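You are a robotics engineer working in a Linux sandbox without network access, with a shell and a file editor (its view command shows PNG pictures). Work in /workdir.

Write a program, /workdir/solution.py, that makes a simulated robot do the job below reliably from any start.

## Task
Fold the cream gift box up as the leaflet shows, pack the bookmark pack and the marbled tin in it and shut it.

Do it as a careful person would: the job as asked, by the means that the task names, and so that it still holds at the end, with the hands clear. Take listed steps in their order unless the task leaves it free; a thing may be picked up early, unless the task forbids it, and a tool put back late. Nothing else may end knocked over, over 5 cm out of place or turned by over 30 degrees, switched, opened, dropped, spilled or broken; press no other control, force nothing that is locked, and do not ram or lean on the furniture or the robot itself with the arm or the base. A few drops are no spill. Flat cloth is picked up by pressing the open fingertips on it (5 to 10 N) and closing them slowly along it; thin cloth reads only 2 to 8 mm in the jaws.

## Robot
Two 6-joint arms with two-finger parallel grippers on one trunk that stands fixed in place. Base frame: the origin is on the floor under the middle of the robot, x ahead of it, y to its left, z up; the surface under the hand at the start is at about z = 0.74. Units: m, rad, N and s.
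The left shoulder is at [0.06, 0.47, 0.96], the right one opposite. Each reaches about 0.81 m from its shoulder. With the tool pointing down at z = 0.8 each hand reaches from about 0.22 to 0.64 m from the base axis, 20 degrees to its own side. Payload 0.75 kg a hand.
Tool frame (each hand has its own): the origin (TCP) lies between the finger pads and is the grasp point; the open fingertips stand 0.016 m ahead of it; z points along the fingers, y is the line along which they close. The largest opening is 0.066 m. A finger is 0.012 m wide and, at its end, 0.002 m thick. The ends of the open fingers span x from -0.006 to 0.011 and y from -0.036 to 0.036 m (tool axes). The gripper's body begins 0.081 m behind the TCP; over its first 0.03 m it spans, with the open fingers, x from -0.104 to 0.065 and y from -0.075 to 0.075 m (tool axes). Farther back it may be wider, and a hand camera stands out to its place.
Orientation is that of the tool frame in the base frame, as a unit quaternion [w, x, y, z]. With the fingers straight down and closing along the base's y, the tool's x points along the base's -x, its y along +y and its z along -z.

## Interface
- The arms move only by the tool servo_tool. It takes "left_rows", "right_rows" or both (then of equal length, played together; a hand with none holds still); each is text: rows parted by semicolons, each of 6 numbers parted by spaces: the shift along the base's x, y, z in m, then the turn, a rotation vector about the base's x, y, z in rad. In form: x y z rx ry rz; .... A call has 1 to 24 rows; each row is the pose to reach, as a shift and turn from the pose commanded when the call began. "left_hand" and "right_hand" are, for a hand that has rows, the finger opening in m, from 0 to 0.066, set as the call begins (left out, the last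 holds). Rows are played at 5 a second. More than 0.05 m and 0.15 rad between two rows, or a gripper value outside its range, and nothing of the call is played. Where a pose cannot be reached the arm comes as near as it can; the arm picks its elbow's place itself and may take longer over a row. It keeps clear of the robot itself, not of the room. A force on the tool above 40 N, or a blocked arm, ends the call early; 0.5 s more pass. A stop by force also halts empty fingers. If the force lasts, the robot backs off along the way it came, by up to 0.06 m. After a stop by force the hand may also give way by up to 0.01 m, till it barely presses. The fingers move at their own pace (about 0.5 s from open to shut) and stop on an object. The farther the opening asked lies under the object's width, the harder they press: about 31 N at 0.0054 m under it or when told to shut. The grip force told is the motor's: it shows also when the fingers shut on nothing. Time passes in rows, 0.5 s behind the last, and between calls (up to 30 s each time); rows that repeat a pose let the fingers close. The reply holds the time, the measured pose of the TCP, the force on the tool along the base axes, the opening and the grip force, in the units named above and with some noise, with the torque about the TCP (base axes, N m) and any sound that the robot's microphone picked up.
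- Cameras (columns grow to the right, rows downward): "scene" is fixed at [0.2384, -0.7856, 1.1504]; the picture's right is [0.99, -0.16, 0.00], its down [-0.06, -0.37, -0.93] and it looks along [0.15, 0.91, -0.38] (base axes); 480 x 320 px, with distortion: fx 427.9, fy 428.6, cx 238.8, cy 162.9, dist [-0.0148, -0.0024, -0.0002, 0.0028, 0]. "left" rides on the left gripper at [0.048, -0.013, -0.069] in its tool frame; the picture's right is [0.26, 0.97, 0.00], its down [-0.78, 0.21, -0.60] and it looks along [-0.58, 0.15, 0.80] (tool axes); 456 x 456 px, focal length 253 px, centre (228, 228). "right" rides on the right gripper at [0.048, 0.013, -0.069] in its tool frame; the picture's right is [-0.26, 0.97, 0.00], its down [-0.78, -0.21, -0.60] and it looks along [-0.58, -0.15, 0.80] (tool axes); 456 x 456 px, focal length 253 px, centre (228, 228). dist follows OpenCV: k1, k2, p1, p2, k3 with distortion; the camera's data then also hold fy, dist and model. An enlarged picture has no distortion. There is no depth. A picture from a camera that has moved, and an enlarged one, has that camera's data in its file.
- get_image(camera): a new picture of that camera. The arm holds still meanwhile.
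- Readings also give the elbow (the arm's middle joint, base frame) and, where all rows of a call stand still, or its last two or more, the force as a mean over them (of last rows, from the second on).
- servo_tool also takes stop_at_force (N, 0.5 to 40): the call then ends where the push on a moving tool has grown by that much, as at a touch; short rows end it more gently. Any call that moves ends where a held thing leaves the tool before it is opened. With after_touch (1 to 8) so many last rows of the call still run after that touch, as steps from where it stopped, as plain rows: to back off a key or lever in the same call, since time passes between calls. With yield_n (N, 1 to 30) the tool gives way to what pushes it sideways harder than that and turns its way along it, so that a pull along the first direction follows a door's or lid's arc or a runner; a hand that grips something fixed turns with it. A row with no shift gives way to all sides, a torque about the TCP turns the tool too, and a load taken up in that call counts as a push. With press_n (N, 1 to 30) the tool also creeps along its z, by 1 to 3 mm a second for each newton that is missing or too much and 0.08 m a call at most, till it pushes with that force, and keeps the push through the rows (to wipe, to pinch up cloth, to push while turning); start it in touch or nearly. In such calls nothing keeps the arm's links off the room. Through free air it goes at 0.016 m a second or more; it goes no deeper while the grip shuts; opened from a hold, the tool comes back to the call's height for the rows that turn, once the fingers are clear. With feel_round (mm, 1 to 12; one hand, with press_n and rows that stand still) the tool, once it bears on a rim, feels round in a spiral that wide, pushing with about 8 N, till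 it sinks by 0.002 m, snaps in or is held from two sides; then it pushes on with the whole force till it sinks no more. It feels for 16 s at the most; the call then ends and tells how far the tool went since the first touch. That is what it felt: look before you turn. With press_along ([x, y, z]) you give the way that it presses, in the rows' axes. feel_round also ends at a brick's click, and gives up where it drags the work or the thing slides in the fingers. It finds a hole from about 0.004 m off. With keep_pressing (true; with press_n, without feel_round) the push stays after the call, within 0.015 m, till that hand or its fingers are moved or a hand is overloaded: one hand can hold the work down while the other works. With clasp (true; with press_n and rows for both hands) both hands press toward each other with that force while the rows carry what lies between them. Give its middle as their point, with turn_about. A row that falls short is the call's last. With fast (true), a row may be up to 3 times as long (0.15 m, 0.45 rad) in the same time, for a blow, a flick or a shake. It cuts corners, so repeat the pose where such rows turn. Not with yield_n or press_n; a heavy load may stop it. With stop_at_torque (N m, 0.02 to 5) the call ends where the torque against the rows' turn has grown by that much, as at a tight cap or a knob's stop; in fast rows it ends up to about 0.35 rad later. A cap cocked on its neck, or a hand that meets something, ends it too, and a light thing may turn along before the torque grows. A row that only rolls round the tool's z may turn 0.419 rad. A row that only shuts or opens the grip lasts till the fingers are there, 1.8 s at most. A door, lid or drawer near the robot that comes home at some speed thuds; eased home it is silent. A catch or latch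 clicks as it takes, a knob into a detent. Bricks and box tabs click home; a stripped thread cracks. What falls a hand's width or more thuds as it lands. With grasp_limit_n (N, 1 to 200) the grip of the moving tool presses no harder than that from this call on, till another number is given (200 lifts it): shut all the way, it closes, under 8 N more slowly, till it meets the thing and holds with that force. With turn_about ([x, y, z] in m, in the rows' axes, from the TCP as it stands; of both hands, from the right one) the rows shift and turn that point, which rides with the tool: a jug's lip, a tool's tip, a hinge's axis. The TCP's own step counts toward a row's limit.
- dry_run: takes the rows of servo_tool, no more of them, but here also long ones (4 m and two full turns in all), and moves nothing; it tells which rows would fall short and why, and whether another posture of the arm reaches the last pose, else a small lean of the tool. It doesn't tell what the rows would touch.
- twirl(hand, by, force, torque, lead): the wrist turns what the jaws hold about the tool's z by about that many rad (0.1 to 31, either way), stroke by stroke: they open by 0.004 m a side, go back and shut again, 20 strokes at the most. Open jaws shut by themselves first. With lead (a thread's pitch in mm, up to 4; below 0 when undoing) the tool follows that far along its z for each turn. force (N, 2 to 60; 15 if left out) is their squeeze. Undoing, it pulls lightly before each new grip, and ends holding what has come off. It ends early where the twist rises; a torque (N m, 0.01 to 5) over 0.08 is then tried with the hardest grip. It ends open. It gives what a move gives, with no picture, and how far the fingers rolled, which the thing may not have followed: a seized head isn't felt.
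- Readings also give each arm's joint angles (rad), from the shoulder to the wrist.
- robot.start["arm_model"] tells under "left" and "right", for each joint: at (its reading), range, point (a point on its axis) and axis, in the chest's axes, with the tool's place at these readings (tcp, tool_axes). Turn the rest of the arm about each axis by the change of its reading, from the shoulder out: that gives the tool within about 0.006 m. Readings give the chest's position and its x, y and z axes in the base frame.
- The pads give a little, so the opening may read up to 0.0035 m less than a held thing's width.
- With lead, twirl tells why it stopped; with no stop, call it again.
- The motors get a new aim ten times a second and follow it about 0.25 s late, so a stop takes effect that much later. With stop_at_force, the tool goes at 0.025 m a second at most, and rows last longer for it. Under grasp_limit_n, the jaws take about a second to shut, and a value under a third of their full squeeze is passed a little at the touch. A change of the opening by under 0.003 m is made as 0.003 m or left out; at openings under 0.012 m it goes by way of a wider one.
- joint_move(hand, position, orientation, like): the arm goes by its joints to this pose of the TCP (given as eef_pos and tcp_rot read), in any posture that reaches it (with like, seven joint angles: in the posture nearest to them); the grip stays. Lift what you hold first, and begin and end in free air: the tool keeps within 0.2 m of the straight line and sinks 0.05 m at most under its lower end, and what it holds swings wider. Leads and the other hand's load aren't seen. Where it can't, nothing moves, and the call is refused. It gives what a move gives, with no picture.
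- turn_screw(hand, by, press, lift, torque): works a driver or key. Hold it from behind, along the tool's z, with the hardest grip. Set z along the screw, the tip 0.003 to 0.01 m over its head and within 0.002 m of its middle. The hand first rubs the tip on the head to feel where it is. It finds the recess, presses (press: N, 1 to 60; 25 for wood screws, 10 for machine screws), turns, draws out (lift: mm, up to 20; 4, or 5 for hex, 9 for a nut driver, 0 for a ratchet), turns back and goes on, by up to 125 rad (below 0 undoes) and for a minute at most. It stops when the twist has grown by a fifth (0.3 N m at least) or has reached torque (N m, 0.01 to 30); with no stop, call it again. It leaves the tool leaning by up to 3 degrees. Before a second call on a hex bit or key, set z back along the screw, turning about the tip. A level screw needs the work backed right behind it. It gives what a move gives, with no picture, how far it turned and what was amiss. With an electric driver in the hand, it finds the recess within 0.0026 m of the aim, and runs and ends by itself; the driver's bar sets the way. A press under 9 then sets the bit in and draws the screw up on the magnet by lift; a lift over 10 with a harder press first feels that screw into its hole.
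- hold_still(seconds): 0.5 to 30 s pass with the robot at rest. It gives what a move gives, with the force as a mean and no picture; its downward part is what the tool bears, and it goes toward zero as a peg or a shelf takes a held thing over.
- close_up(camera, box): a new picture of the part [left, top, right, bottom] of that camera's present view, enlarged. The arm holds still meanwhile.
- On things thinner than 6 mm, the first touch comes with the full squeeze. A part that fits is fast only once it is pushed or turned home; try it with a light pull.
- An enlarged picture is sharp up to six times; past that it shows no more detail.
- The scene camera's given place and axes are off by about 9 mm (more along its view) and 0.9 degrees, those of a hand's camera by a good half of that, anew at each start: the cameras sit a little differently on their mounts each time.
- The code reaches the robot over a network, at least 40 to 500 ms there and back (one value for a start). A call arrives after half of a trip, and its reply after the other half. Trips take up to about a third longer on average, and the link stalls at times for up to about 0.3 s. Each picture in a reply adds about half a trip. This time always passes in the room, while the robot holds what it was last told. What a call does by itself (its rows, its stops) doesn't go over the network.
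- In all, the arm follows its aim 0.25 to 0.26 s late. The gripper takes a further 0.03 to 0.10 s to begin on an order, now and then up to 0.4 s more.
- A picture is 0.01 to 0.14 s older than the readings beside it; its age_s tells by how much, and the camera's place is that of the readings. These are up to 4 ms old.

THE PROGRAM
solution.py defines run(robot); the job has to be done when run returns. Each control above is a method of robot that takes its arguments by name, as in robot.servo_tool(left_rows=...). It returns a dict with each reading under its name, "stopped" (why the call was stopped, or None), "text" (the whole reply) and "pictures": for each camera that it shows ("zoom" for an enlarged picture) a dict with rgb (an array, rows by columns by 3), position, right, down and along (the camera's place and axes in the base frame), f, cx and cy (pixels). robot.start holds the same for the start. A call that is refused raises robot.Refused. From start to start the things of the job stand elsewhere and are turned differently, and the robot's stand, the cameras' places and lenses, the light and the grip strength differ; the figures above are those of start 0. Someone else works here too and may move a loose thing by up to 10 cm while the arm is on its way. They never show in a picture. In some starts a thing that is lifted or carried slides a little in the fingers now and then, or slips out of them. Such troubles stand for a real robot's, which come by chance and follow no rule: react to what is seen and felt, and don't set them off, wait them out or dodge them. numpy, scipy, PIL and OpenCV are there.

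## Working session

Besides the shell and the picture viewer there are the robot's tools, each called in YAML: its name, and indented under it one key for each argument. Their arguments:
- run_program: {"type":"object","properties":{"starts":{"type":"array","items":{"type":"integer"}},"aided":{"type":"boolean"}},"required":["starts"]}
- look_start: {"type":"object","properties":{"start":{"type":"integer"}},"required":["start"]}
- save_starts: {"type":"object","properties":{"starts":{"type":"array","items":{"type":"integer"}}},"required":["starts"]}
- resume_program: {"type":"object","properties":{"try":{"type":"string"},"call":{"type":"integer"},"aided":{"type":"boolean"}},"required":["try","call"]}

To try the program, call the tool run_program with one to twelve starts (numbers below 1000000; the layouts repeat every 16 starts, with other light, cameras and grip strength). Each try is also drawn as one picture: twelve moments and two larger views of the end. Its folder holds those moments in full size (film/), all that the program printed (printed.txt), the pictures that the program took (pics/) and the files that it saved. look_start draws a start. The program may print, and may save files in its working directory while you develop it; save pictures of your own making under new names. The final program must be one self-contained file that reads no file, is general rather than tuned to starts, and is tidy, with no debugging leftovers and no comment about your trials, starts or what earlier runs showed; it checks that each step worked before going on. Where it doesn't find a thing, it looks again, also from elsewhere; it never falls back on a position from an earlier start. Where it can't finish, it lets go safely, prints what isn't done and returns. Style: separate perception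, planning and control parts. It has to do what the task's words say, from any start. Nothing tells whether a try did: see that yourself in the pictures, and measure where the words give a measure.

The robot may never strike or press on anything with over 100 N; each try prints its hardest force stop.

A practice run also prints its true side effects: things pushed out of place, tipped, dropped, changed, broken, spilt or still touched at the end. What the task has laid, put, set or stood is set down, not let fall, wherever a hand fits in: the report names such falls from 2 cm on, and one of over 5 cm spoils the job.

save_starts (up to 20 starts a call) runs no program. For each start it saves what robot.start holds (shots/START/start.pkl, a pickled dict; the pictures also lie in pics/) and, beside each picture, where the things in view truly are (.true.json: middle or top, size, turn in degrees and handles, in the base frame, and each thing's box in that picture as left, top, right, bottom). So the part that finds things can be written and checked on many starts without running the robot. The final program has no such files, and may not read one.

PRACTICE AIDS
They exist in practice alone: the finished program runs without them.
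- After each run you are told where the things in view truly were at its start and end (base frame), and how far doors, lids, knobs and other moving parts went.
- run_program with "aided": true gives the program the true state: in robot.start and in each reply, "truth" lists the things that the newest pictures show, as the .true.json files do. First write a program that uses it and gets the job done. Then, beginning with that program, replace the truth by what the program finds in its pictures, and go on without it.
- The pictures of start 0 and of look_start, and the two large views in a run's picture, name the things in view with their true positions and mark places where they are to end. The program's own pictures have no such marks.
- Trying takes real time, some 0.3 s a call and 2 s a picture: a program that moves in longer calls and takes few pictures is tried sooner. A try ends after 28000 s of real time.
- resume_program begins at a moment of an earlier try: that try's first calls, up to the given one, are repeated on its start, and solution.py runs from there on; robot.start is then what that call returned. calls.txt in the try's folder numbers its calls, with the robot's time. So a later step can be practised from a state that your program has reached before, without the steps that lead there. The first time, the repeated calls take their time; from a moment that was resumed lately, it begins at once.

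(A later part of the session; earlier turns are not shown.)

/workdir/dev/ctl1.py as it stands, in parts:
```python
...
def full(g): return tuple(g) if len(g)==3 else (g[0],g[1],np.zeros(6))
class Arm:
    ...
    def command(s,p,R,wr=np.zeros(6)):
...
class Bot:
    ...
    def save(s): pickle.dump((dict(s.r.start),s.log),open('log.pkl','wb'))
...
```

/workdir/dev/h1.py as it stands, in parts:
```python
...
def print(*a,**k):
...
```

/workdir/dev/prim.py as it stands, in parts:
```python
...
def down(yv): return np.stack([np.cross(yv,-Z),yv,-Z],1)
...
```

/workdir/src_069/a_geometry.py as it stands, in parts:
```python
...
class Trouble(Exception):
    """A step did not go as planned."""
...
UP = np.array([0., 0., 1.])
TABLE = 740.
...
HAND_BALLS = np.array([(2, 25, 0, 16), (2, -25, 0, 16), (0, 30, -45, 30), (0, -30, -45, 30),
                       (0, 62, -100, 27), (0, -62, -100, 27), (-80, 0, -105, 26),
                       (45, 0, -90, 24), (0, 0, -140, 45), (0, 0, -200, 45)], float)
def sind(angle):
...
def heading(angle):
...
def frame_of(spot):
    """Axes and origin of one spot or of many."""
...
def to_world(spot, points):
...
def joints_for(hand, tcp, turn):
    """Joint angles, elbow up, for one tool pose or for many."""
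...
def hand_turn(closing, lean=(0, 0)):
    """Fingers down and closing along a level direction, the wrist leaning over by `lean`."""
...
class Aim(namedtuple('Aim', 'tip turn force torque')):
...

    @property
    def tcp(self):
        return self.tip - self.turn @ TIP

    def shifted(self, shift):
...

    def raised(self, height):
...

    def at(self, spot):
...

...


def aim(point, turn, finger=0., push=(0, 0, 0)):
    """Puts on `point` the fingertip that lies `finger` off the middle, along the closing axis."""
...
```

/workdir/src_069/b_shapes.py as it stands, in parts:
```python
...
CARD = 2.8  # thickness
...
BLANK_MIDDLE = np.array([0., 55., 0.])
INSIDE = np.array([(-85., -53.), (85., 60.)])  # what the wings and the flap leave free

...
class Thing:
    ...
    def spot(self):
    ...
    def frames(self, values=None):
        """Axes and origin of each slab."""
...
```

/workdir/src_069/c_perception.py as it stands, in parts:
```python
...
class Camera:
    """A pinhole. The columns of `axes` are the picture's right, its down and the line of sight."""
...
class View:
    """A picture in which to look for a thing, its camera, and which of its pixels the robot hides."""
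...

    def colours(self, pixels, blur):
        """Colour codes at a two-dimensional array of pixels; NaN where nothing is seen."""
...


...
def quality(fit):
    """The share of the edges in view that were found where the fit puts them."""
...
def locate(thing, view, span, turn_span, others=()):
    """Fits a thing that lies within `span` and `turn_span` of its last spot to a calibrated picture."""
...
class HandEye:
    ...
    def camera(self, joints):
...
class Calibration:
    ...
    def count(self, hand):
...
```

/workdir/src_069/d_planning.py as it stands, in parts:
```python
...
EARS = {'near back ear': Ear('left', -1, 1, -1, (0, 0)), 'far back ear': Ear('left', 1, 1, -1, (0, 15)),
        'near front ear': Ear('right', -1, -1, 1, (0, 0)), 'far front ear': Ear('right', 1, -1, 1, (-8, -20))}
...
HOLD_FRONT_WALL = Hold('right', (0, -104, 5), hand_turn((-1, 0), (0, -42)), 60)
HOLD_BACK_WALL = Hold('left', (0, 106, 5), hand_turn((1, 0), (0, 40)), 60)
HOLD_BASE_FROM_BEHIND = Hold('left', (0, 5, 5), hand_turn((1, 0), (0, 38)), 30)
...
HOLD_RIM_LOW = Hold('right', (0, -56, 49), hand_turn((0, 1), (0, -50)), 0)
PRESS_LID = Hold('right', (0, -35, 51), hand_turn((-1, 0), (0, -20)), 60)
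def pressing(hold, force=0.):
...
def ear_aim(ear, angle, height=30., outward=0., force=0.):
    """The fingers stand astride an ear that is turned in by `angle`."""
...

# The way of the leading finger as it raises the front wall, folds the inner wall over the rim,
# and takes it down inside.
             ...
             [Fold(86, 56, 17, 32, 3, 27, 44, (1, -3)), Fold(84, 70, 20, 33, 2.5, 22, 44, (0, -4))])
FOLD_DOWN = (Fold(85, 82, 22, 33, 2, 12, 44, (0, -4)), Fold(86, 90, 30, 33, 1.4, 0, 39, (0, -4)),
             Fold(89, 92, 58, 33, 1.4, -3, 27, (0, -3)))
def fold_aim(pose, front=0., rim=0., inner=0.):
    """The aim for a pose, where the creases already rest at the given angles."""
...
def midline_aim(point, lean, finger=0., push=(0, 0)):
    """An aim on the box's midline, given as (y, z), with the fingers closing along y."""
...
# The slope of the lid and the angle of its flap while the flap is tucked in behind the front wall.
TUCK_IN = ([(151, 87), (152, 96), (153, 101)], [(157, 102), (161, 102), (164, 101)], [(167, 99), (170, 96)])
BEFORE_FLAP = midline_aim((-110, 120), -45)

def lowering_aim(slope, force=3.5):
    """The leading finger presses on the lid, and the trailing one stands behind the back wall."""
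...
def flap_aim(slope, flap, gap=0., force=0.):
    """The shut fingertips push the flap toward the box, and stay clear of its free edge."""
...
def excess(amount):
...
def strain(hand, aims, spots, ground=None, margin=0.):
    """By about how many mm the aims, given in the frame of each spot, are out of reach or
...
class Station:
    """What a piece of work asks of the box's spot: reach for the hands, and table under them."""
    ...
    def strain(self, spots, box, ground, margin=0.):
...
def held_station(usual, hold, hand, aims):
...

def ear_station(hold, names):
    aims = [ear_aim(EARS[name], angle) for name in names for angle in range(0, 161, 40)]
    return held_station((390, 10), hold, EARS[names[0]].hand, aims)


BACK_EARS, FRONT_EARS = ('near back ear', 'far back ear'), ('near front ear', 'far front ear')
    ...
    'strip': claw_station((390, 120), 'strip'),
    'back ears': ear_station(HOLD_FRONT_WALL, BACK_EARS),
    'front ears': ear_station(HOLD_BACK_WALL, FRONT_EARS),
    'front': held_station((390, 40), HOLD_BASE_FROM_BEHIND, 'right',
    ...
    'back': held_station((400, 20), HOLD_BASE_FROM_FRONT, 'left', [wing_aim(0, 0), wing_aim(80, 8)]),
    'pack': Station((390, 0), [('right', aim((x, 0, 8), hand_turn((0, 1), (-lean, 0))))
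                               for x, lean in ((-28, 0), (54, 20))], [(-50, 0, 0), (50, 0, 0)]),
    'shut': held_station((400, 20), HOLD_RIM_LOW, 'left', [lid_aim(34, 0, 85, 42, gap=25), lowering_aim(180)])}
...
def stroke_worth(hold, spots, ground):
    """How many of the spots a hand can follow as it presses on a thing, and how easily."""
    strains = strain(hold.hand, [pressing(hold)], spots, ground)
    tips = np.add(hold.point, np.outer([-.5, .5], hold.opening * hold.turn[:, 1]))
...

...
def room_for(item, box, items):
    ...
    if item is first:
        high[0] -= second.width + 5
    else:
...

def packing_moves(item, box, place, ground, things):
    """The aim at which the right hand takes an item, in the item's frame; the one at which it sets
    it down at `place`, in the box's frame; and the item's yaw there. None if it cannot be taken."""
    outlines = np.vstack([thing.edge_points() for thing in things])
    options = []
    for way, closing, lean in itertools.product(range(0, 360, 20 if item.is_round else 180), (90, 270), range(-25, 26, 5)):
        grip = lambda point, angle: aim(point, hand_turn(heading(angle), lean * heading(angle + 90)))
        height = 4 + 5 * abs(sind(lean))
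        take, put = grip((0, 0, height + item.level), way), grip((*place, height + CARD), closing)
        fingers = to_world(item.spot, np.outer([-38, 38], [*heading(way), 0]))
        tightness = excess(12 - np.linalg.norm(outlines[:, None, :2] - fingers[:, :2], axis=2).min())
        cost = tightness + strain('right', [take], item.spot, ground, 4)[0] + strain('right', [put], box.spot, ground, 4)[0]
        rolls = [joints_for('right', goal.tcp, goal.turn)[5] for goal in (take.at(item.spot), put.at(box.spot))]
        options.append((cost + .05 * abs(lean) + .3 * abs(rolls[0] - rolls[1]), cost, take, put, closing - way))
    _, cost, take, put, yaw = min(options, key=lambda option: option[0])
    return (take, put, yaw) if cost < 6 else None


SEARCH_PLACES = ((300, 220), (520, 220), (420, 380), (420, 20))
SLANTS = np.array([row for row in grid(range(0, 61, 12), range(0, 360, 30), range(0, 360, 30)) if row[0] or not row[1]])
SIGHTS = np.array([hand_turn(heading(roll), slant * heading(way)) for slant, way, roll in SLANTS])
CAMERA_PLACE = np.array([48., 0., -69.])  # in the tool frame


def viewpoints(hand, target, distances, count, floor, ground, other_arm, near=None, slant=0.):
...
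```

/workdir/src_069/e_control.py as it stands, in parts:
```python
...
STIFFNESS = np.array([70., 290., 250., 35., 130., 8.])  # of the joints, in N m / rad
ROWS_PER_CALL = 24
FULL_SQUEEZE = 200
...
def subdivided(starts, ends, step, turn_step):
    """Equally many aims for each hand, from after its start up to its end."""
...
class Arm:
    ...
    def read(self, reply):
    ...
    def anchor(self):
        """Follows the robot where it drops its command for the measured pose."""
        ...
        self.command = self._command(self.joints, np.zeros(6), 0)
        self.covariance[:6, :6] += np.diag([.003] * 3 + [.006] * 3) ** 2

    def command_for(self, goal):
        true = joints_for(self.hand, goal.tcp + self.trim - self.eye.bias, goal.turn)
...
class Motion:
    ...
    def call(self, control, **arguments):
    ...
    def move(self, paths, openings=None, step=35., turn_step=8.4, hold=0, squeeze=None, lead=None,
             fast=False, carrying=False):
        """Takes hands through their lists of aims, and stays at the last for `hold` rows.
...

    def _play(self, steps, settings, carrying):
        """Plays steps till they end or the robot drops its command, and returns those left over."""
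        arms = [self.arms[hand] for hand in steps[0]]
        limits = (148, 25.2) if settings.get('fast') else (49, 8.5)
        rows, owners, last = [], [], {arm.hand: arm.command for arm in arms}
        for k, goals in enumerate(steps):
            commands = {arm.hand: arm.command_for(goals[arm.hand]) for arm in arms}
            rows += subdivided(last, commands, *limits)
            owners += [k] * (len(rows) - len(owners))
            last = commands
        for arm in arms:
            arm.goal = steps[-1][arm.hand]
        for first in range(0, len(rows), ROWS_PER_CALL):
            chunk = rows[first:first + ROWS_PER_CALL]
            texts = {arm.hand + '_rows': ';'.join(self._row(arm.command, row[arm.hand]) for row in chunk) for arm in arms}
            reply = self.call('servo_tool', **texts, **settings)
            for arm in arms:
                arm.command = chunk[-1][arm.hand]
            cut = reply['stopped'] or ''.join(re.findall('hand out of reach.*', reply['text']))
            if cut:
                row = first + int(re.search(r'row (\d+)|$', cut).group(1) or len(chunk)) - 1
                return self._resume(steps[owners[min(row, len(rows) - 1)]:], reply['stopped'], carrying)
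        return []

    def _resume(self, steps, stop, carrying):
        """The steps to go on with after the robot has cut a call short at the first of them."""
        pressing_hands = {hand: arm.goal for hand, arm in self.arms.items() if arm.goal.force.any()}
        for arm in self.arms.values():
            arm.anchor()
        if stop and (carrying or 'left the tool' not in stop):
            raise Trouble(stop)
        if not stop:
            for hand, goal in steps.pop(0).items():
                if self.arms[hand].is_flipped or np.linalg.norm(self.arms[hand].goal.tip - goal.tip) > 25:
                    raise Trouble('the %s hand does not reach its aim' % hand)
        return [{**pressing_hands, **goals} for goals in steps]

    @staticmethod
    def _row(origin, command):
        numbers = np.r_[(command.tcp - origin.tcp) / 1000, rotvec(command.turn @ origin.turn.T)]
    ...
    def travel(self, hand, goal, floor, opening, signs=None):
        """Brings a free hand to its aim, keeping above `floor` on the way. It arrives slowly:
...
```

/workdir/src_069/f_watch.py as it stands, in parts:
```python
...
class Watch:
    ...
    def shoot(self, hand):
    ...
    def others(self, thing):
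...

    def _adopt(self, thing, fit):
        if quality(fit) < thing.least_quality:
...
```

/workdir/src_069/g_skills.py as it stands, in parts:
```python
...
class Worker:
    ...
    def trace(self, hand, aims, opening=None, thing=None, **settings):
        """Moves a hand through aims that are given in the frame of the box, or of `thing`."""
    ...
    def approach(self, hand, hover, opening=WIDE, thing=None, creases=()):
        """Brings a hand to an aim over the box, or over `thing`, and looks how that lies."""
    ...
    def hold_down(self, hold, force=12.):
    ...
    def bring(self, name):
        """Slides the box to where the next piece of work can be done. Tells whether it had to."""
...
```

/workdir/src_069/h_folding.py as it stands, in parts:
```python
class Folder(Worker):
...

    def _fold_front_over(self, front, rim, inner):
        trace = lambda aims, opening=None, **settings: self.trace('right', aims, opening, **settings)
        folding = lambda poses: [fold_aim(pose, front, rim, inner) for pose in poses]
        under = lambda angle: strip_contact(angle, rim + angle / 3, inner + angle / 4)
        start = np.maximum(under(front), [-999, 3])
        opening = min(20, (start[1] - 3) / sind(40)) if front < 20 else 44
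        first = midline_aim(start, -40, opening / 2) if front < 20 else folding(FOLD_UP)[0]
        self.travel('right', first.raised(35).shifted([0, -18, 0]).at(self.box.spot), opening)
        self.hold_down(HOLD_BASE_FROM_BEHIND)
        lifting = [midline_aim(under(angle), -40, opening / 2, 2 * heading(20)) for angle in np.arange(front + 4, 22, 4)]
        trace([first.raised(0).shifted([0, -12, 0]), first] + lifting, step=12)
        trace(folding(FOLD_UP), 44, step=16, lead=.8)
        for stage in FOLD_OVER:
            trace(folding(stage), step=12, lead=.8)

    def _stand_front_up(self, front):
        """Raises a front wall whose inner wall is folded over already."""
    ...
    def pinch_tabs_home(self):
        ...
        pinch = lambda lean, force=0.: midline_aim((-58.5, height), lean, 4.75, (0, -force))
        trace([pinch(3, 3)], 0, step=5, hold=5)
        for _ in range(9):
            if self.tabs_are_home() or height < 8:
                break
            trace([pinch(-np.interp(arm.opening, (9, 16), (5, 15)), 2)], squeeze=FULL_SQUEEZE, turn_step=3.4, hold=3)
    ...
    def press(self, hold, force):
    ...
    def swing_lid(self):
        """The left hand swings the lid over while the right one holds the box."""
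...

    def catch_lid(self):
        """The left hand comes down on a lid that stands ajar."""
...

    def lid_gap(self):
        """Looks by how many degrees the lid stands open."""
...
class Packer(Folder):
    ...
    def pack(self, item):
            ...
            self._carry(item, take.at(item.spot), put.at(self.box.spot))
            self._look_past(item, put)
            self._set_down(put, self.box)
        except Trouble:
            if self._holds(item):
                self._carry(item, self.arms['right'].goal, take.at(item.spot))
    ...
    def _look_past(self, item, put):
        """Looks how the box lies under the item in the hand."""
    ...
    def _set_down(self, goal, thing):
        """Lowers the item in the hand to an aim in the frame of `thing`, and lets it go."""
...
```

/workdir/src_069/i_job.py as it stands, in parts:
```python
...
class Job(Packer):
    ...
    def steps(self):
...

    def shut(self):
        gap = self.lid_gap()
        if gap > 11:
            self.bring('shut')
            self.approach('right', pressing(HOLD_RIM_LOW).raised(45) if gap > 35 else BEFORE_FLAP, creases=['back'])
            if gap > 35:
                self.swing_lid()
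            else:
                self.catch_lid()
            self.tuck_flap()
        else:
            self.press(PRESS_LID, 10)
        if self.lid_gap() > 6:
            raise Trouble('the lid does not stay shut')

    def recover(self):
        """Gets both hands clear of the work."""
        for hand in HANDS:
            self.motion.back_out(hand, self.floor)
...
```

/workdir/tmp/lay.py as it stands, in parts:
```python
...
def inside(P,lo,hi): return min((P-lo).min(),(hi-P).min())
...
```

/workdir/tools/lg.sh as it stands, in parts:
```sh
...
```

```bash
cd /workdir; cat tmp/lib.py | head -30; cat > tmp/inhand.py <<'E'
import sys; _a=sys.argv[1:]; __name__='x'
exec(open('/workdir/tools/lv.py').read())
from PIL import Image
C=[('32',466,0,-27.6,2.9,75.8),('32',485,1,49.7,2.5,75.3),('34',611,0,-30.9,4.6,71.2),('34',632,1,49.6,7.7,78.1),('37',513,0,-32.7,4.2,70.2),('37',545,1,37.9,5.7,73),('41',422,0,-31.7,4.9,76.3),('41',441,1,49.4,4.6,75.1),('42',521,0,-31.9,4.2,76),('42',540,1,50.2,6.2,74.9),('47',509,0,-28.2,5.3,76.8),('47',528,1,49.1,5.8,76.8)]
ims=[]
for s,c,k,x,y,z in C:
    d,t,O,v=load('069_start%s:%d'%(s,c)); it=(make_pack,make_tin)[k](); t.values=d['fit'].values
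    tip=to_world(d['prior'][0][:3],[x,y,z])[0]; it.values[:]=[*tip[:2],t.spot[2]+90]; it.level=z-4; it.doubts[:]=100
    S=3; cam=v.camera; cam=Camera(cam.position,cam.axes,cam.focal/S,(cam.centre+.5)/S-.5)
    w=View({'rgb':cv2.resize(d['rgb'],None,fx=1/S,fy=1/S,interpolation=cv2.INTER_AREA)},cam,it); w.hidden=cv2.resize(d['hidden'],None,fx=1/S,fy=1/S,interpolation=cv2.INTER_NEAREST)
    f=locate(it,w,15,10,[t]); sh=f.camera.position-cam.position
    print(s,c,k,'q%.2f n%d'%(quality(f),len(f.seen)),'off',((np.r_[f.values[:2]-tip[:2],0]-sh)@frame_of(t.spot)[0]).round(1),'yaw %.1f'%(f.values[2]-it.values[2]),'cam',sh.round(1))
    big=Camera(f.camera.position,f.camera.axes,v.camera.focal,v.camera.centre)
    ims.append(cv2.resize(draw(d['rgb'],it,f.values,big,d['hidden'],[t]),(342,342)))
Image.fromarray(np.vstack([np.hstack(ims[i:i+4]) for i in range(0,12,4)])).save('/workdir/tmp/lv.png')
E
python3 tmp/inhand.py
```

```text
import sys,pickle,glob,time,json
for _f in sorted(glob.glob('/workdir/src/[a-z]_*.py')): exec(compile(open(_f).read(),_f,'exec'))
sys.path.insert(0,'/workdir/tools'); from mont import mont
np.set_printoptions(precision=2,suppress=True,linewidth=200)
def qmat(q): return Rotation.from_quat([q[1],q[2],q[3],q[0]]).as_matrix()
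def draw(rgb,thing,values,camera,hidden=None,others=(),scale=1):
    im=(255*(rgb/255.)**.75).astype(np.uint8)
    if hidden is not None: im[hidden>0,2]=np.minimum(255,im[hidden>0,2].astype(int)+60)
    im=cv2.resize(im,None,fx=scale,fy=scale,interpolation=cv2.INTER_CUBIC)
    e=Edges(thing,values,camera,1.5,others)
    for u in e.pixels: cv2.circle(im,tuple(np.clip((u+.5)*scale*4-2,-9999,9999).astype(int).tolist()),4,(255,0,0),-1,cv2.LINE_AA,2)
    return im
def truths(s):
    T={}
    for c in ('scene','left','right'):
        d=json.load(open(f'/workdir/shots/{s}/pics/000_{c}.true.json')); d=d if isinstance(d,list) else d['things']
        for t in d: T[t['name']]=t
    return T
32 466 0 q0.71 n33 off [-3.1  0.3  0.9] yaw -0.6 cam [ 0.  -0.  -0.9]
32 485 1 q0.70 n22 off [-0.3  0.4 -0.3] yaw 2.4 cam [ 0.  -0.   0.3]
34 611 0 q0.62 n34 off [ 1.5 -1.  -0.4] yaw 0.6 cam [-0.   0.   0.4]
34 632 1 q0.52 n19 off [-2.2 -0.8 -0.4] yaw -2.6 cam [0.  0.  0.4]
37 513 0 q0.72 n35 off [-1.7  0.8 -1. ] yaw 0.6 cam [ 0. -0.  1.]
37 545 1 q0.63 n19 off [ 1.4  0.7 -0.7] yaw -0.1 cam [-0.  -0.   0.7]
41 422 0 q0.74 n27 off [ 1.5 -0.5  0.2] yaw -0.2 cam [-0.   0.  -0.2]
41 441 1 q0.43 n22 off [3.  0.2 0.1] yaw -3.3 cam [-0.   0.  -0.1]
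42 521 0 q0.72 n28 off [2.8 2.  2. ] yaw -0.9 cam [-0. -0. -2.]
42 540 1 q0.52 n25 off [2.9 2.  0.7] yaw -5.5 cam [-0.  -0.  -0.7]
47 509 0 q0.70 n25 off [-1.2  1.   0.7] yaw -0.3 cam [ 0.  -0.  -0.7]
47 528 1 q0.62 n24 off [4.1 0.6 2.1] yaw -6.3 cam [-0.  -0.  -2.1]
```

View /workdir/tmp/lv.png

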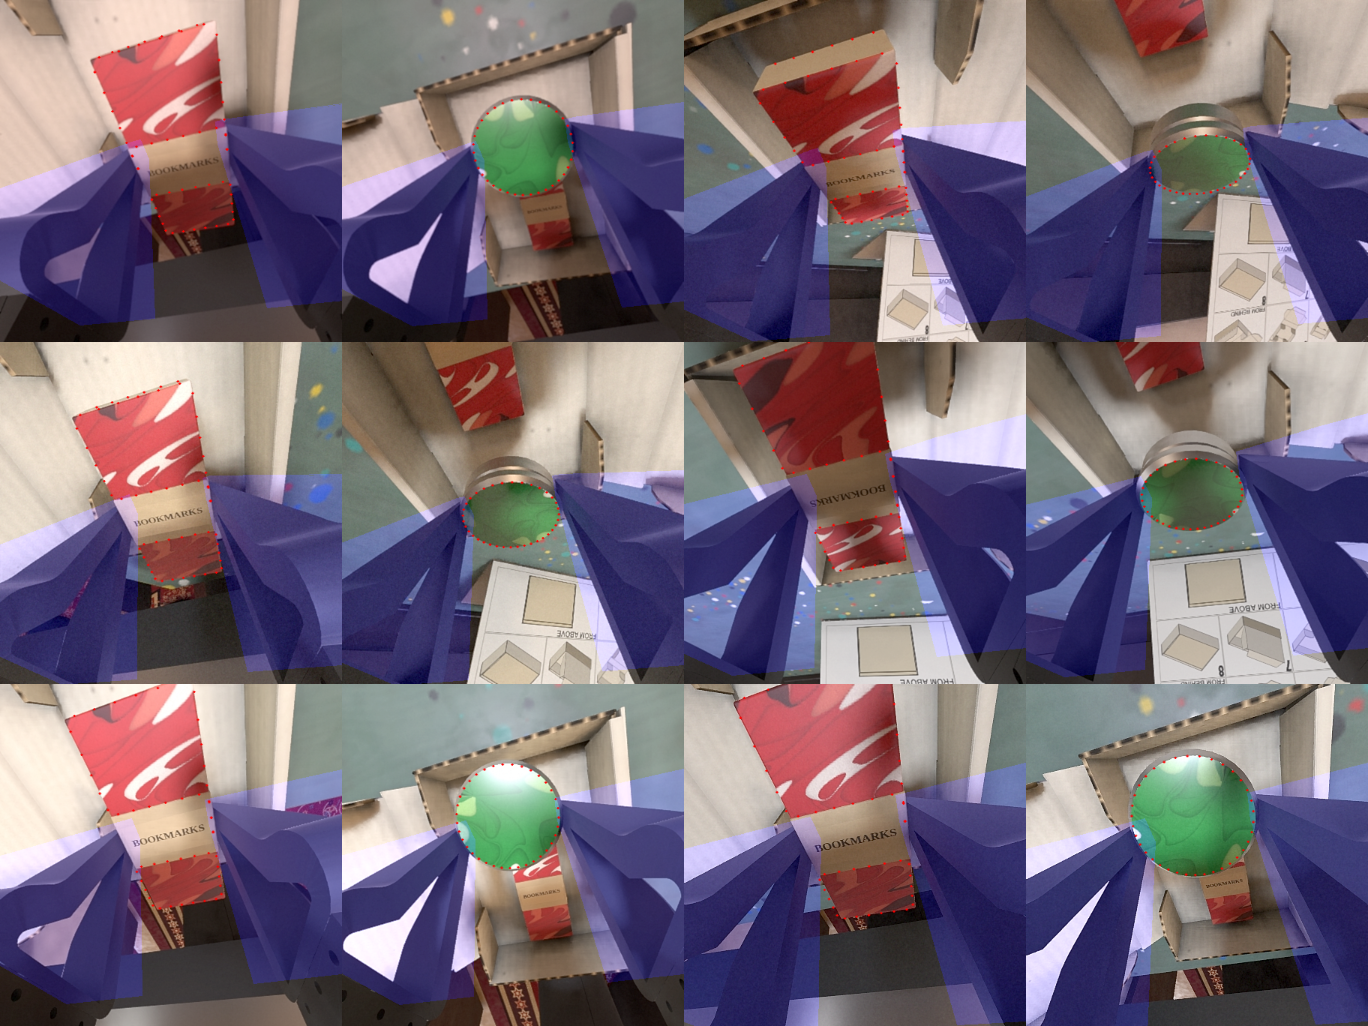

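```bash
cd /workdir; grep -h "out of reach" runs/069_start*/log.txt | grep -v ^REACH | sed 's/.*| //; s/^[a-z=0-9 -]* //' | cut -c1-420 | head -8; grep -h -o "[a-z]* hand out of reach.*" runs/069_start*/log.txt | cut -c1-420 | sort | uniq -c | sort -rn | head -8; tools/lg.sh 069_start34 385 400 150
```

```text
reach, approached as far as the arm can: row 1 (row 1: the arm would meet the robot's body; short by 0.01 m and 0.052 rad)
reach, approached as far as the arm can: row 1 (row 1: the arm would meet the robot's body; short by 0.03 m and 0.035 rad)
reach, approached as far as the arm can: row 1 (row 1: the arm would meet the robot's body; short by 0.028 m and 0.035 rad)
reach, approached as far as the arm can: row 19 (row 19: joint 2 at its end (1 is at the shoulder); short by 0.006 m and 0.105 rad)
reach, approached as far as the arm can: row 1 (row 1: joint 2 at its end (1 is at the shoulder); short by 0.01 m and 0.052 rad)
reach, approached as far as the arm can: row 2 (row 2: joint 2 at its end (1 is at the shoulder); short by 0.007 m and 0.087 rad)
reach, approached as far as the arm can: row 1 (row 1: joint 2 at its end (1 is at the shoulder); short by 0.003 m and 0.035 rad)
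      1 right hand out of reach, approached as far as the arm can: row 2 (row 2: joint 2 at its end (1 is at the shoulder); short by 0.007 m and 0.087 rad)
      1 right hand out of reach, approached as far as the arm can: row 19 (row 19: joint 2 at its end (1 is at the shoulder); short by 0.006 m and 0.105 rad)
      1 right hand out of reach, approached as far as the arm can: row 1 (row 1: joint 2 at its end (1 is at the shoulder); short by 0.01 m and 0.052 rad)
      1 right hand out of reach, approached as far as the arm can: row 1 (row 1: joint 2 at its end (1 is at the shoulder); short by 0.003 m and 0.035 rad)
      1 left hand out of reach, approached as far as the arm can: row 1 (row 1: the arm would meet the robot's body; short by 0.03 m and 0.035 rad)
      1 left hand out of reach, approached as far as the arm can: row 1 (row 1: the arm would meet the robot's body; short by 0.028 m and 0.035 rad)
      1 left hand out of reach, approached as far as the arm can: row 1 (row 1: the arm would meet the robot's body; short by 0.01 m and 0.052 rad)
385 t666 L n3 [-2.6 3.9 17.3] m[-2.6 -1.1 0.3] w30.1 F[-7. 6. 5.] g0 | ri=7 ns=85 nfe=84 nbe=90 fs=85 ffe=84 fbe=88
386 t668 L n4 [-1.8 3.8 6.6] m[-1.8 -1.2 1.6] w30.4 F[-6. 6. 20.] g1 | ri=7 ns=85 nfe=84 nbe=88 fs=85 ffe=84 fbe=88
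387 t670 R n9 [-0.5 -149.3 31.6] m[-0.5 3.9 1.1] w0.0 F[-0. -1. -7.] g20 | ri=10 ns=85 nfe=84 nbe=88 fs=85 ffe=84 fbe=88
388 t672 R n6 [-2.2 -97.9 70.7] m[-2.2 3.3 0.9] w44.5 F[-6. -6. 3.] g0 | ri=10 ns=85 nfe=84 nbe=88 fs=85 ffe=84 fbe=88
389 t674 R n4 [-0. -70.4 70.6] m[-0. 0.6 0.1] w44.5 F[-7. -7. 3.] g0 | ri=10 ns=85 nfe=84 nbe=88 fs=85 ffe=84 fbe=88
390 t675 R n2 [-0.9 -59.4 62.8] m[-0.9 -0.6 -0.9] w44.5 F[-7. -8. 2.] g0 | ri=10 ns=85 nfe=84 nbe=88 fs=85 ffe=84 fbe=88
391 t676 R n2 [1.5 -58.4 43.7] m[1.5 -5.1 -5.2] w44.5 F[-6. -8. 2.] g0 | ri=10 ns=85 nfe=84 nbe=88 fs=85 ffe=84 fbe=88
392 t678 L n5 [-0.2 99.8 70.4] m[-0.2 -0.2 -2.6] w30.1 F[9. -4. -5.] g0 | ri=10 ns=85 nfe=84 nbe=88 fs=85 ffe=84 fbe=88
393 t679 L n2 [1.5 106.2 16.6] m[1.5 0.2 -0.4] w59.9 F[-4. 3. 4.] g0 | ri=10 ns=85 nfe=84 nbe=88 fs=85 ffe=84 fbe=88
394 t681 L n4 [2.1 106.3 6.6] m[2.1 0.3 1.6] w60.3 F[-3. 2. 19.] g1 | ri=10 ns=85 nfe=84 nbe=88 fs=85 ffe=84 fbe=88
395 t682 R n2 [0.8 -52.3 41.7] m[0.8 0.4 -0.4] w44.5 F[-7. -10. 2.] g0 | ri=10 ns=85 nfe=84 nbe=88 fs=85 ffe=84 fbe=88
396 t683 R n3 [0.6 -52.8 35.5] m[0.6 -0.3 -0.1] w39.4 F[-9. -12. 2.] g0 | ri=10 ns=85 nfe=84 nbe=88 fs=85 ffe=84 fbe=88
397 t684 R n2 [0.2 -55.1 23.3] m[0.2 0.9 1.8] w27.4 F[-8. -13. 2.] g0 | ri=10 ns=85 nfe=84 nbe=88 fs=85 ffe=84 fbe=88
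398 t686 R n7 [0.1 -62.5 13.1] m[0.1 0.7 -6.2] w0.0 F[7. 10. -2.] g19 | ri=10 ns=85 nfe=84 nbe=88 fs=85 ffe=84 fbe=88
399 t688 R n6 [-0.4 -65.5 16.7] m[-0.4 -2.3 -1.9] w0.0 F[9. 13. -5.] g18 | ri=10 ns=85 nfe=84 nbe=88 fs=85 ffe=84 fbe=88
400 t690 R n5 [1.8 -62. 21.9] m[1.8 1.2 2.9] w0.0 F[-8. -13. 2.] g18 | ri=10 ns=85 nfe=84 nbe=88 fs=85 ffe=84 fbe=88
```

```bash
cd /workdir; python3 - <<'E'
import sys; sys.path.insert(0,'/workdir/tools'); from ed import *
# --- packing
sub('b',"INSIDE = np.array([(-85., -53.), (85., 60.)])","INSIDE = np.array([(-76., -53.), (76., 60.)])")
sub('b','''    @property
    def radius(self):''','''    def distances(self, points):
        """At least how far the points are from the thing."""
        return np.min([np.max((points - origin) @ axes @ slab.normals.T - slab.levels, -1)
                       for slab, (axes, origin) in zip(self.slabs, self.frames())], 0)

    @property
    def radius(self):''')
sub('c','''    def colours(self, pixels, blur):''','''    def shrink(self, factor):
        """Brings the picture down to fewer pixels, for a thing that is very near."""
        self.code, self.hidden = (cv2.resize(image, None, fx=1 / factor, fy=1 / factor, interpolation=cv2.INTER_AREA)
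                                  for image in (self.code, self.hidden))
        camera = self.camera
        self.camera = Camera(camera.position, camera.axes, camera.focal / factor, (camera.centre + .5) / factor - .5)

    def colours(self, pixels, blur):''')
sub('f','''    def _adopt(self, thing, fit):''','''    def slip_in_hand(self, hand, item, yaw, grip_height):
        """Looks by how much an item in the hand lies off the middle of the fingers."""
        tip, held = self.arms[hand].pose.tip, copy.copy(item)
        held.values, held.doubts, held.level = np.r_[tip[:2], yaw], np.full(3, 100.), tip[2] - TABLE - grip_height
        view = self.view(self.shoot(hand), held)
        view.shrink(3)
        fit = locate(held, view, 18, 6, self.others(item))
        slip = fit.values - fit.camera.position + view.camera.position - tip
        return slip * [1, 1, 0] * (quality(fit) > .4)

    def _adopt(self, thing, fit):''')
sub('d',"high[0] -= second.width + 5","high[0] -= second.width + 15")
between('d','def packing_moves(','SEARCH_PLACES =','''def packing_moves(item, box, place, ground, things):
    """The aim at which the right hand takes an item, in the item's frame; the one at which it sets
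    it down at `place`, in the box's frame; and the item's yaw there. None if it cannot be taken."""
    def grip(point, way, lean, spot):
        """An aim, how awkward it is, and the wrist's roll there."""
        goal = aim(point + (4 + 5 * abs(sind(lean))) * UP, hand_turn(heading(way), lean * heading(way + 90)))
        placed = goal.at(spot)
        balls = np.vstack([(0, 36, 6, 6), (0, -36, 6, 6), HAND_BALLS[4:] + [0, 0, 0, 5]])
        room = np.min([thing.distances(balls[:, :3] @ placed.turn.T + placed.tcp) for thing in things], 0) - balls[:, 3]
        cost = excess(-room.min()) + strain('right', [goal], spot, ground, 4)[0]
        return goal, way, cost, joints_for('right', placed.tcp, placed.turn)[5]

    options = []
    for lean in range(-25, 26, 5):
        takes = [grip(item.level * UP, way, lean, item.spot) for way in range(0, 360, 20 if item.is_round else 180)]
        puts = [grip(np.r_[place, CARD], way, lean, box.spot) for way in range(0, 360, 90 if item.is_round else 180)]
        for (take, way, cost, roll), (put, end_way, end_cost, end_roll) in itertools.product(takes, puts):
            effort = .05 * abs(lean) + .3 * abs(roll - end_roll)
            options.append((cost + end_cost + effort, cost + end_cost, take, put, end_way - way))
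    _, cost, take, put, yaw = min(options, key=lambda option: option[0])
    return (take, put, yaw) if cost < 6 else None


''')
sub('d','''    'pack': Station((390, 0), [('right', aim((x, 0, 8), hand_turn((0, 1), (-lean, 0))))
                               for x, lean in ((-28, 0), (54, 20))], [(-50, 0, 0), (50, 0, 0)]),''',
'''    'pack': Station((390, 0), [('right', aim((x, 0, 8), hand_turn((1, 0), (0, lean))))
                               for x, lean in ((-33, 0), (32, -10))], [(-50, 0, 0), (50, 0, 0)]),''')
sub('h','''            self._look_past(item, put)
            self._set_down(put, self.box)
''','''            self._look_past(item, put)
            slip = self.watch.slip_in_hand('right', item, self.box.spot[2] + yaw, put.tip[2] - CARD)
            self._set_down(put.shifted(-slip @ frame_of(self.box.spot)[0]), self.box)
''')
# --- ears
sub('d','''def ear_station(hold, names):
    aims = [ear_aim(EARS[name], angle) for name in names for angle in range(0, 161, 40)]
    return held_station((390, 10), hold, EARS[names[0]].hand, aims)''','''def ear_station(usual, hold, names):
    aims = [ear_aim(EARS[name], angle) for name in names for angle in range(0, 161, 20)]
    return held_station(usual, hold, EARS[names[0]].hand, aims)''')
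sub('d',"ear_station(HOLD_FRONT_WALL, BACK_EARS)","ear_station((390, 10), HOLD_FRONT_WALL, BACK_EARS)")
sub('d',"ear_station(HOLD_BACK_WALL, FRONT_EARS)","ear_station((385, -5), HOLD_BACK_WALL, FRONT_EARS)")
sub('d',"strains = strain(hold.hand, [pressing(hold)], spots, ground)","strains = strain(hold.hand, [pressing(hold)], spots, ground, 12)")
# --- front
between('d','# The way of the leading finger as it raises','FOLD_DOWN =','''# (y, z) and push of the shut fingertips as they get under the inner wall's edge and lift it.
SCOOP = (((-180, 2), (0, 0)), ((-168, 2), (0, 0)), ((-162.5, 2), (2, -1.5)), ((-161, 6), (4, 1)),
         ((-158.5, 13), (4, 1)), ((-155.5, 22), (4, 1)), ((-151.5, 31), (4, 1)))
# The way of the leading finger as it raises the front wall, folds the inner wall over the rim,
# and takes it down inside. The fingers open little by little, since they outrun the arm.
Fold = namedtuple('Fold', 'front rim inner along off lean opening push')
FOLD_OVER = ([Fold(front, 14 + front / 15, 10, 32, 3.4, 40, 0, (2, 0)) for front in (28, 36, 44)],
             [Fold(52, 17.5, 10, 32, 3.4, 40, 13, (1.5, 0))],
             [Fold(60, 18, 10, 32, 3.4, 40, 24, (1.5, 0))],
             [Fold(68, 18.5, 10, 32, 3.4, 40, 34, (1.5, 0))],
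             [Fold(78, 19, 10, 32, 3.4, 40, 44, (1.5, 0)), Fold(88, 20, 10, 32, 3.4, 40, 44, (1.5, 0))],
             [Fold(88, 30, 14, 32, 3.4, 34, 44, (1.5, -1)), Fold(88, 42, 14, 32, 3.4, 31.6, 44, (1.5, -1))],
             [Fold(86, 56, 17, 32, 3, 27, 44, (1, -3)), Fold(84, 70, 20, 33, 2.5, 22, 44, (0, -4))])
''')
between('h','    def _fold_front_over(','    def _stand_front_up(','''    def _fold_front_over(self, front, rim, inner):
        folding = lambda poses: [fold_aim(pose, front, rim, inner) for pose in poses]
        if front < 20:
            start = [midline_aim(point, -40, push=push) for point, push in SCOOP]
        else:
            start = [folding(FOLD_OVER[0])[0].raised(0).shifted([0, -12, 0])]
        self.travel('right', start[0].raised(35).shifted([0, -6, 0]).at(self.box.spot), 0)
        self.hold_down(HOLD_BASE_FROM_BEHIND)
        self.trace('right', start, step=12)
        for stage in FOLD_OVER:
            self.trace('right', folding(stage), stage[0].opening, step=13, lead=.8)

''')
sub('h','''        trace([pinch(3, 3)], 0, step=5, hold=5)
''','''        trace([pinch(3, 3)], 0, step=5, hold=5)
        if arm.opening < 3:
            raise Trouble('the front wall is not between the fingers')
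''')
# --- shut
between('h','    def catch_lid(','    def lid_gap(','''    def catch_lid(self, slope):
        """The left hand comes down on a lid that stands ajar."""
        self.travel('right', (BEFORE_FLAP if slope < LOW_LID else BEFORE_RIM).at(self.box.spot), 0)
        self.travel('left', lowering_aim(slope - 3, 0).shifted([0, 12, 25]).at(self.box.spot))
        self.trace('left', [lowering_aim(slope - 3, 0).shifted([0, 6, 6]), lowering_aim(max(slope, 151), 0)], step=10)

    def tuck_flap(self):
        """The right hand guides the flap in behind the front wall as the left one lowers the lid."""
        flap = min(self.box['flap'], 55)
        tucking = lambda slope, angle: flap_aim(slope, angle, force=(angle - flap) / 14)
        self.trace('right', [BEFORE_FLAP, flap_aim(150, flap, 16)])
        self.trace('right', [tucking(149, angle) for angle in np.linspace(flap, 77, 4)], lead=.8)
        self.arms['left'].trim *= 0
        for stage in TUCK_IN:
            self.motion.move({'left': [lowering_aim(slope).at(self.box.spot) for slope, _ in stage],
                              'right': [tucking(*state).at(self.box.spot) for state in stage]}, lead=.6)

    def press_lid_home(self):
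        """The left hand presses the lid down. If the flap stands on the rim, the right one nudges it off."""
        arm = self.arms['left']
        self.trace('right', [midline_aim((-70, 60), -40)])
        self.trace('left', [lowering_aim(171)], hold=1)
        if arm.pose.tip[2] - arm.goal.tip[2] > 4.5:
            self.trace('left', [lowering_aim(163, 2)])
            self.trace('right', [midline_aim((y, 60), -40, push=(4, 0)) for y in (-56, -50, -44)], step=6)
            self.trace('left', [lowering_aim(168)])
        self.trace('right', [midline_aim(point, -40) for point in ((-75, 64), (-110, 80))])
        self.trace('left', [lowering_aim(slope, 5) for slope in (174, 177, 179)], hold=3)
        self.motion.move({'left': [arm.goal.raised(10), arm.goal.raised(40).shifted([0, 20, 0]), arm.goal.raised(90).shifted([0, 40, 0])]})

''')
sub('d',"BEFORE_FLAP = midline_aim((-110, 120), -45)","LOW_LID = 159  # the slope from which on the flap reaches the rim\nBEFORE_FLAP, BEFORE_RIM = midline_aim((-110, 120), -45), midline_aim((-95, 62), -40)")
sub('d',"TUCK_IN = ([(151, 87), (152, 96), (153, 101)], [(157, 102), (161, 102), (164, 101)], [(167, 99), (170, 96)])","TUCK_IN = ([(151, 87), (152, 95), (153, 100)], [(157, 101), (161, 101), (164, 100)], [(167, 98), (170, 95)])")
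between('i','    def shut(self):','    def recover(','''    def shut(self):
        gap = self.lid_gap()
        if gap > 11:
            self.bring('shut')
            self.approach('right', pressing(HOLD_RIM_LOW).raised(45) if gap > 35 else BEFORE_FLAP, creases=['back'])
            if gap > 35:
                self.swing_lid()
            else:
                self.catch_lid(180 - gap)
            if 180 - gap < LOW_LID:
                self.tuck_flap()
            self.press_lid_home()
        else:
            self.press(PRESS_LID, 10)
        if self.lid_gap() > 6:
            raise Trouble('the lid does not stay shut')

''')
sub('i',"tries=4","tries=6")
# --- reach
between('e','    def _play(','    @staticmethod\n    def _row','''    def _play(self, steps, settings, carrying):
        """Plays steps till they end or the robot cuts a call short, and returns those left over."""
        arms = [self.arms[hand] for hand in steps[0]]
        limits = (148, 25.2) if settings.get('fast') else (49, 8.5)
        rows, owners, states, last = [], [], [], {arm.hand: arm.command for arm in arms}
        for k, goals in enumerate(steps):
            commands = {arm.hand: arm.command_for(goals[arm.hand]) for arm in arms}
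            rows += subdivided(last, commands, *limits)
            owners += [k] * (len(rows) - len(owners))
            states.append({arm.hand: (goals[arm.hand], arm.due, arm.run, arm.signs) for arm in arms})
            last = commands
        for first in range(0, len(rows), ROWS_PER_CALL):
            chunk = rows[first:first + ROWS_PER_CALL]
            texts = {arm.hand + '_rows': ';'.join(self._row(arm.command, row[arm.hand]) for row in chunk) for arm in arms}
            reply = self.call('servo_tool', **texts, **settings)
            cut = reply['stopped'] or ' '.join(re.findall(r'\\w+ hand out of reach.*', reply['text']))
            row = first + min(int(re.search(r'row (\\d+)|$', cut).group(1) or len(chunk)), len(chunk)) - 1
            for arm in arms:
                arm.command = rows[row][arm.hand]
                arm.goal, arm.due, arm.run, arm.signs = states[owners[row]][arm.hand]
            if reply['stopped']:
                return self._resume(steps[owners[row]:], reply['stopped'], carrying)
            if cut:
                for arm in arms:
                    if arm.hand + ' hand out of reach' in cut:
                        arm.fall_short(rows[owners.index(owners[row]) + owners.count(owners[row]) - 1][arm.hand])
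                return steps[owners[row] + 1:]
        return []

    def _resume(self, steps, stop, carrying):
        """The steps to go on with after a stop, at which the robot drops both arms' commands."""
        pressing_hands = {hand: arm.goal for hand, arm in self.arms.items() if arm.goal.force.any()}
        for arm in self.arms.values():
            arm.anchor()
        if carrying or 'left the tool' not in stop:
            raise Trouble(stop)
        return [{**pressing_hands, **goals} for goals in steps]

''')
sub('e','''    def command_for(self, goal):''','''    def fall_short(self, command):
        """Follows the robot where it has come only as near to a command as it can."""
        goal, pose = self.goal, self.pose
        self.command = aim(command.tip + pose.tip - goal.tip, pose.turn @ goal.turn.T @ command.turn)
        self.goal = goal._replace(tip=pose.tip, turn=pose.turn)
        self.covariance[:6, :6] += DRIFT
        if self.is_flipped or np.linalg.norm(pose.tip - goal.tip) > 25:
            raise Trouble('the %s hand does not reach its aim' % self.hand)

    def command_for(self, goal):''')
sub('e',"self.covariance[:6, :6] += np.diag([.003] * 3 + [.006] * 3) ** 2","self.covariance[:6, :6] += DRIFT")
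sub('e',"ROWS_PER_CALL = 24","DRIFT = np.diag([.003] * 3 + [.006] * 3) ** 2  # of a command that the robot has set anew\nROWS_PER_CALL = 24")
E
ls tmp/*.py tools; grep -ln "box_stroke" tmp/*.py tools/*.py
```

```text
tmp/a1.py
tmp/a2.py
tmp/a3.py
tmp/a4.py
tmp/a5.py
tmp/a6.py
tmp/a7.py
tmp/b1.py
tmp/b2.py
tmp/c1.py
tmp/c2.py
tmp/c3.py
tmp/e1.py
tmp/fake.py
tmp/fk2.py
tmp/inhand.py
tmp/j1.py
tmp/j2.py
tmp/lay.py
tmp/lib.py
tmp/p1.py
tmp/t1.py
tmp/t10.py
tmp/t11.py
tmp/t12.py
tmp/t13.py
tmp/t2.py
tmp/t3.py
tmp/t4.py
tmp/t5.py
tmp/t6.py
tmp/t7.py
tmp/t8.py
tmp/t9.py
tmp/top16.py

tools:
build.sh
claws.py
ed.py
lg.sh
lv.py
mk.sh
mont.py
rect.py
refit.py
res.sh
tmp/p1.py
```

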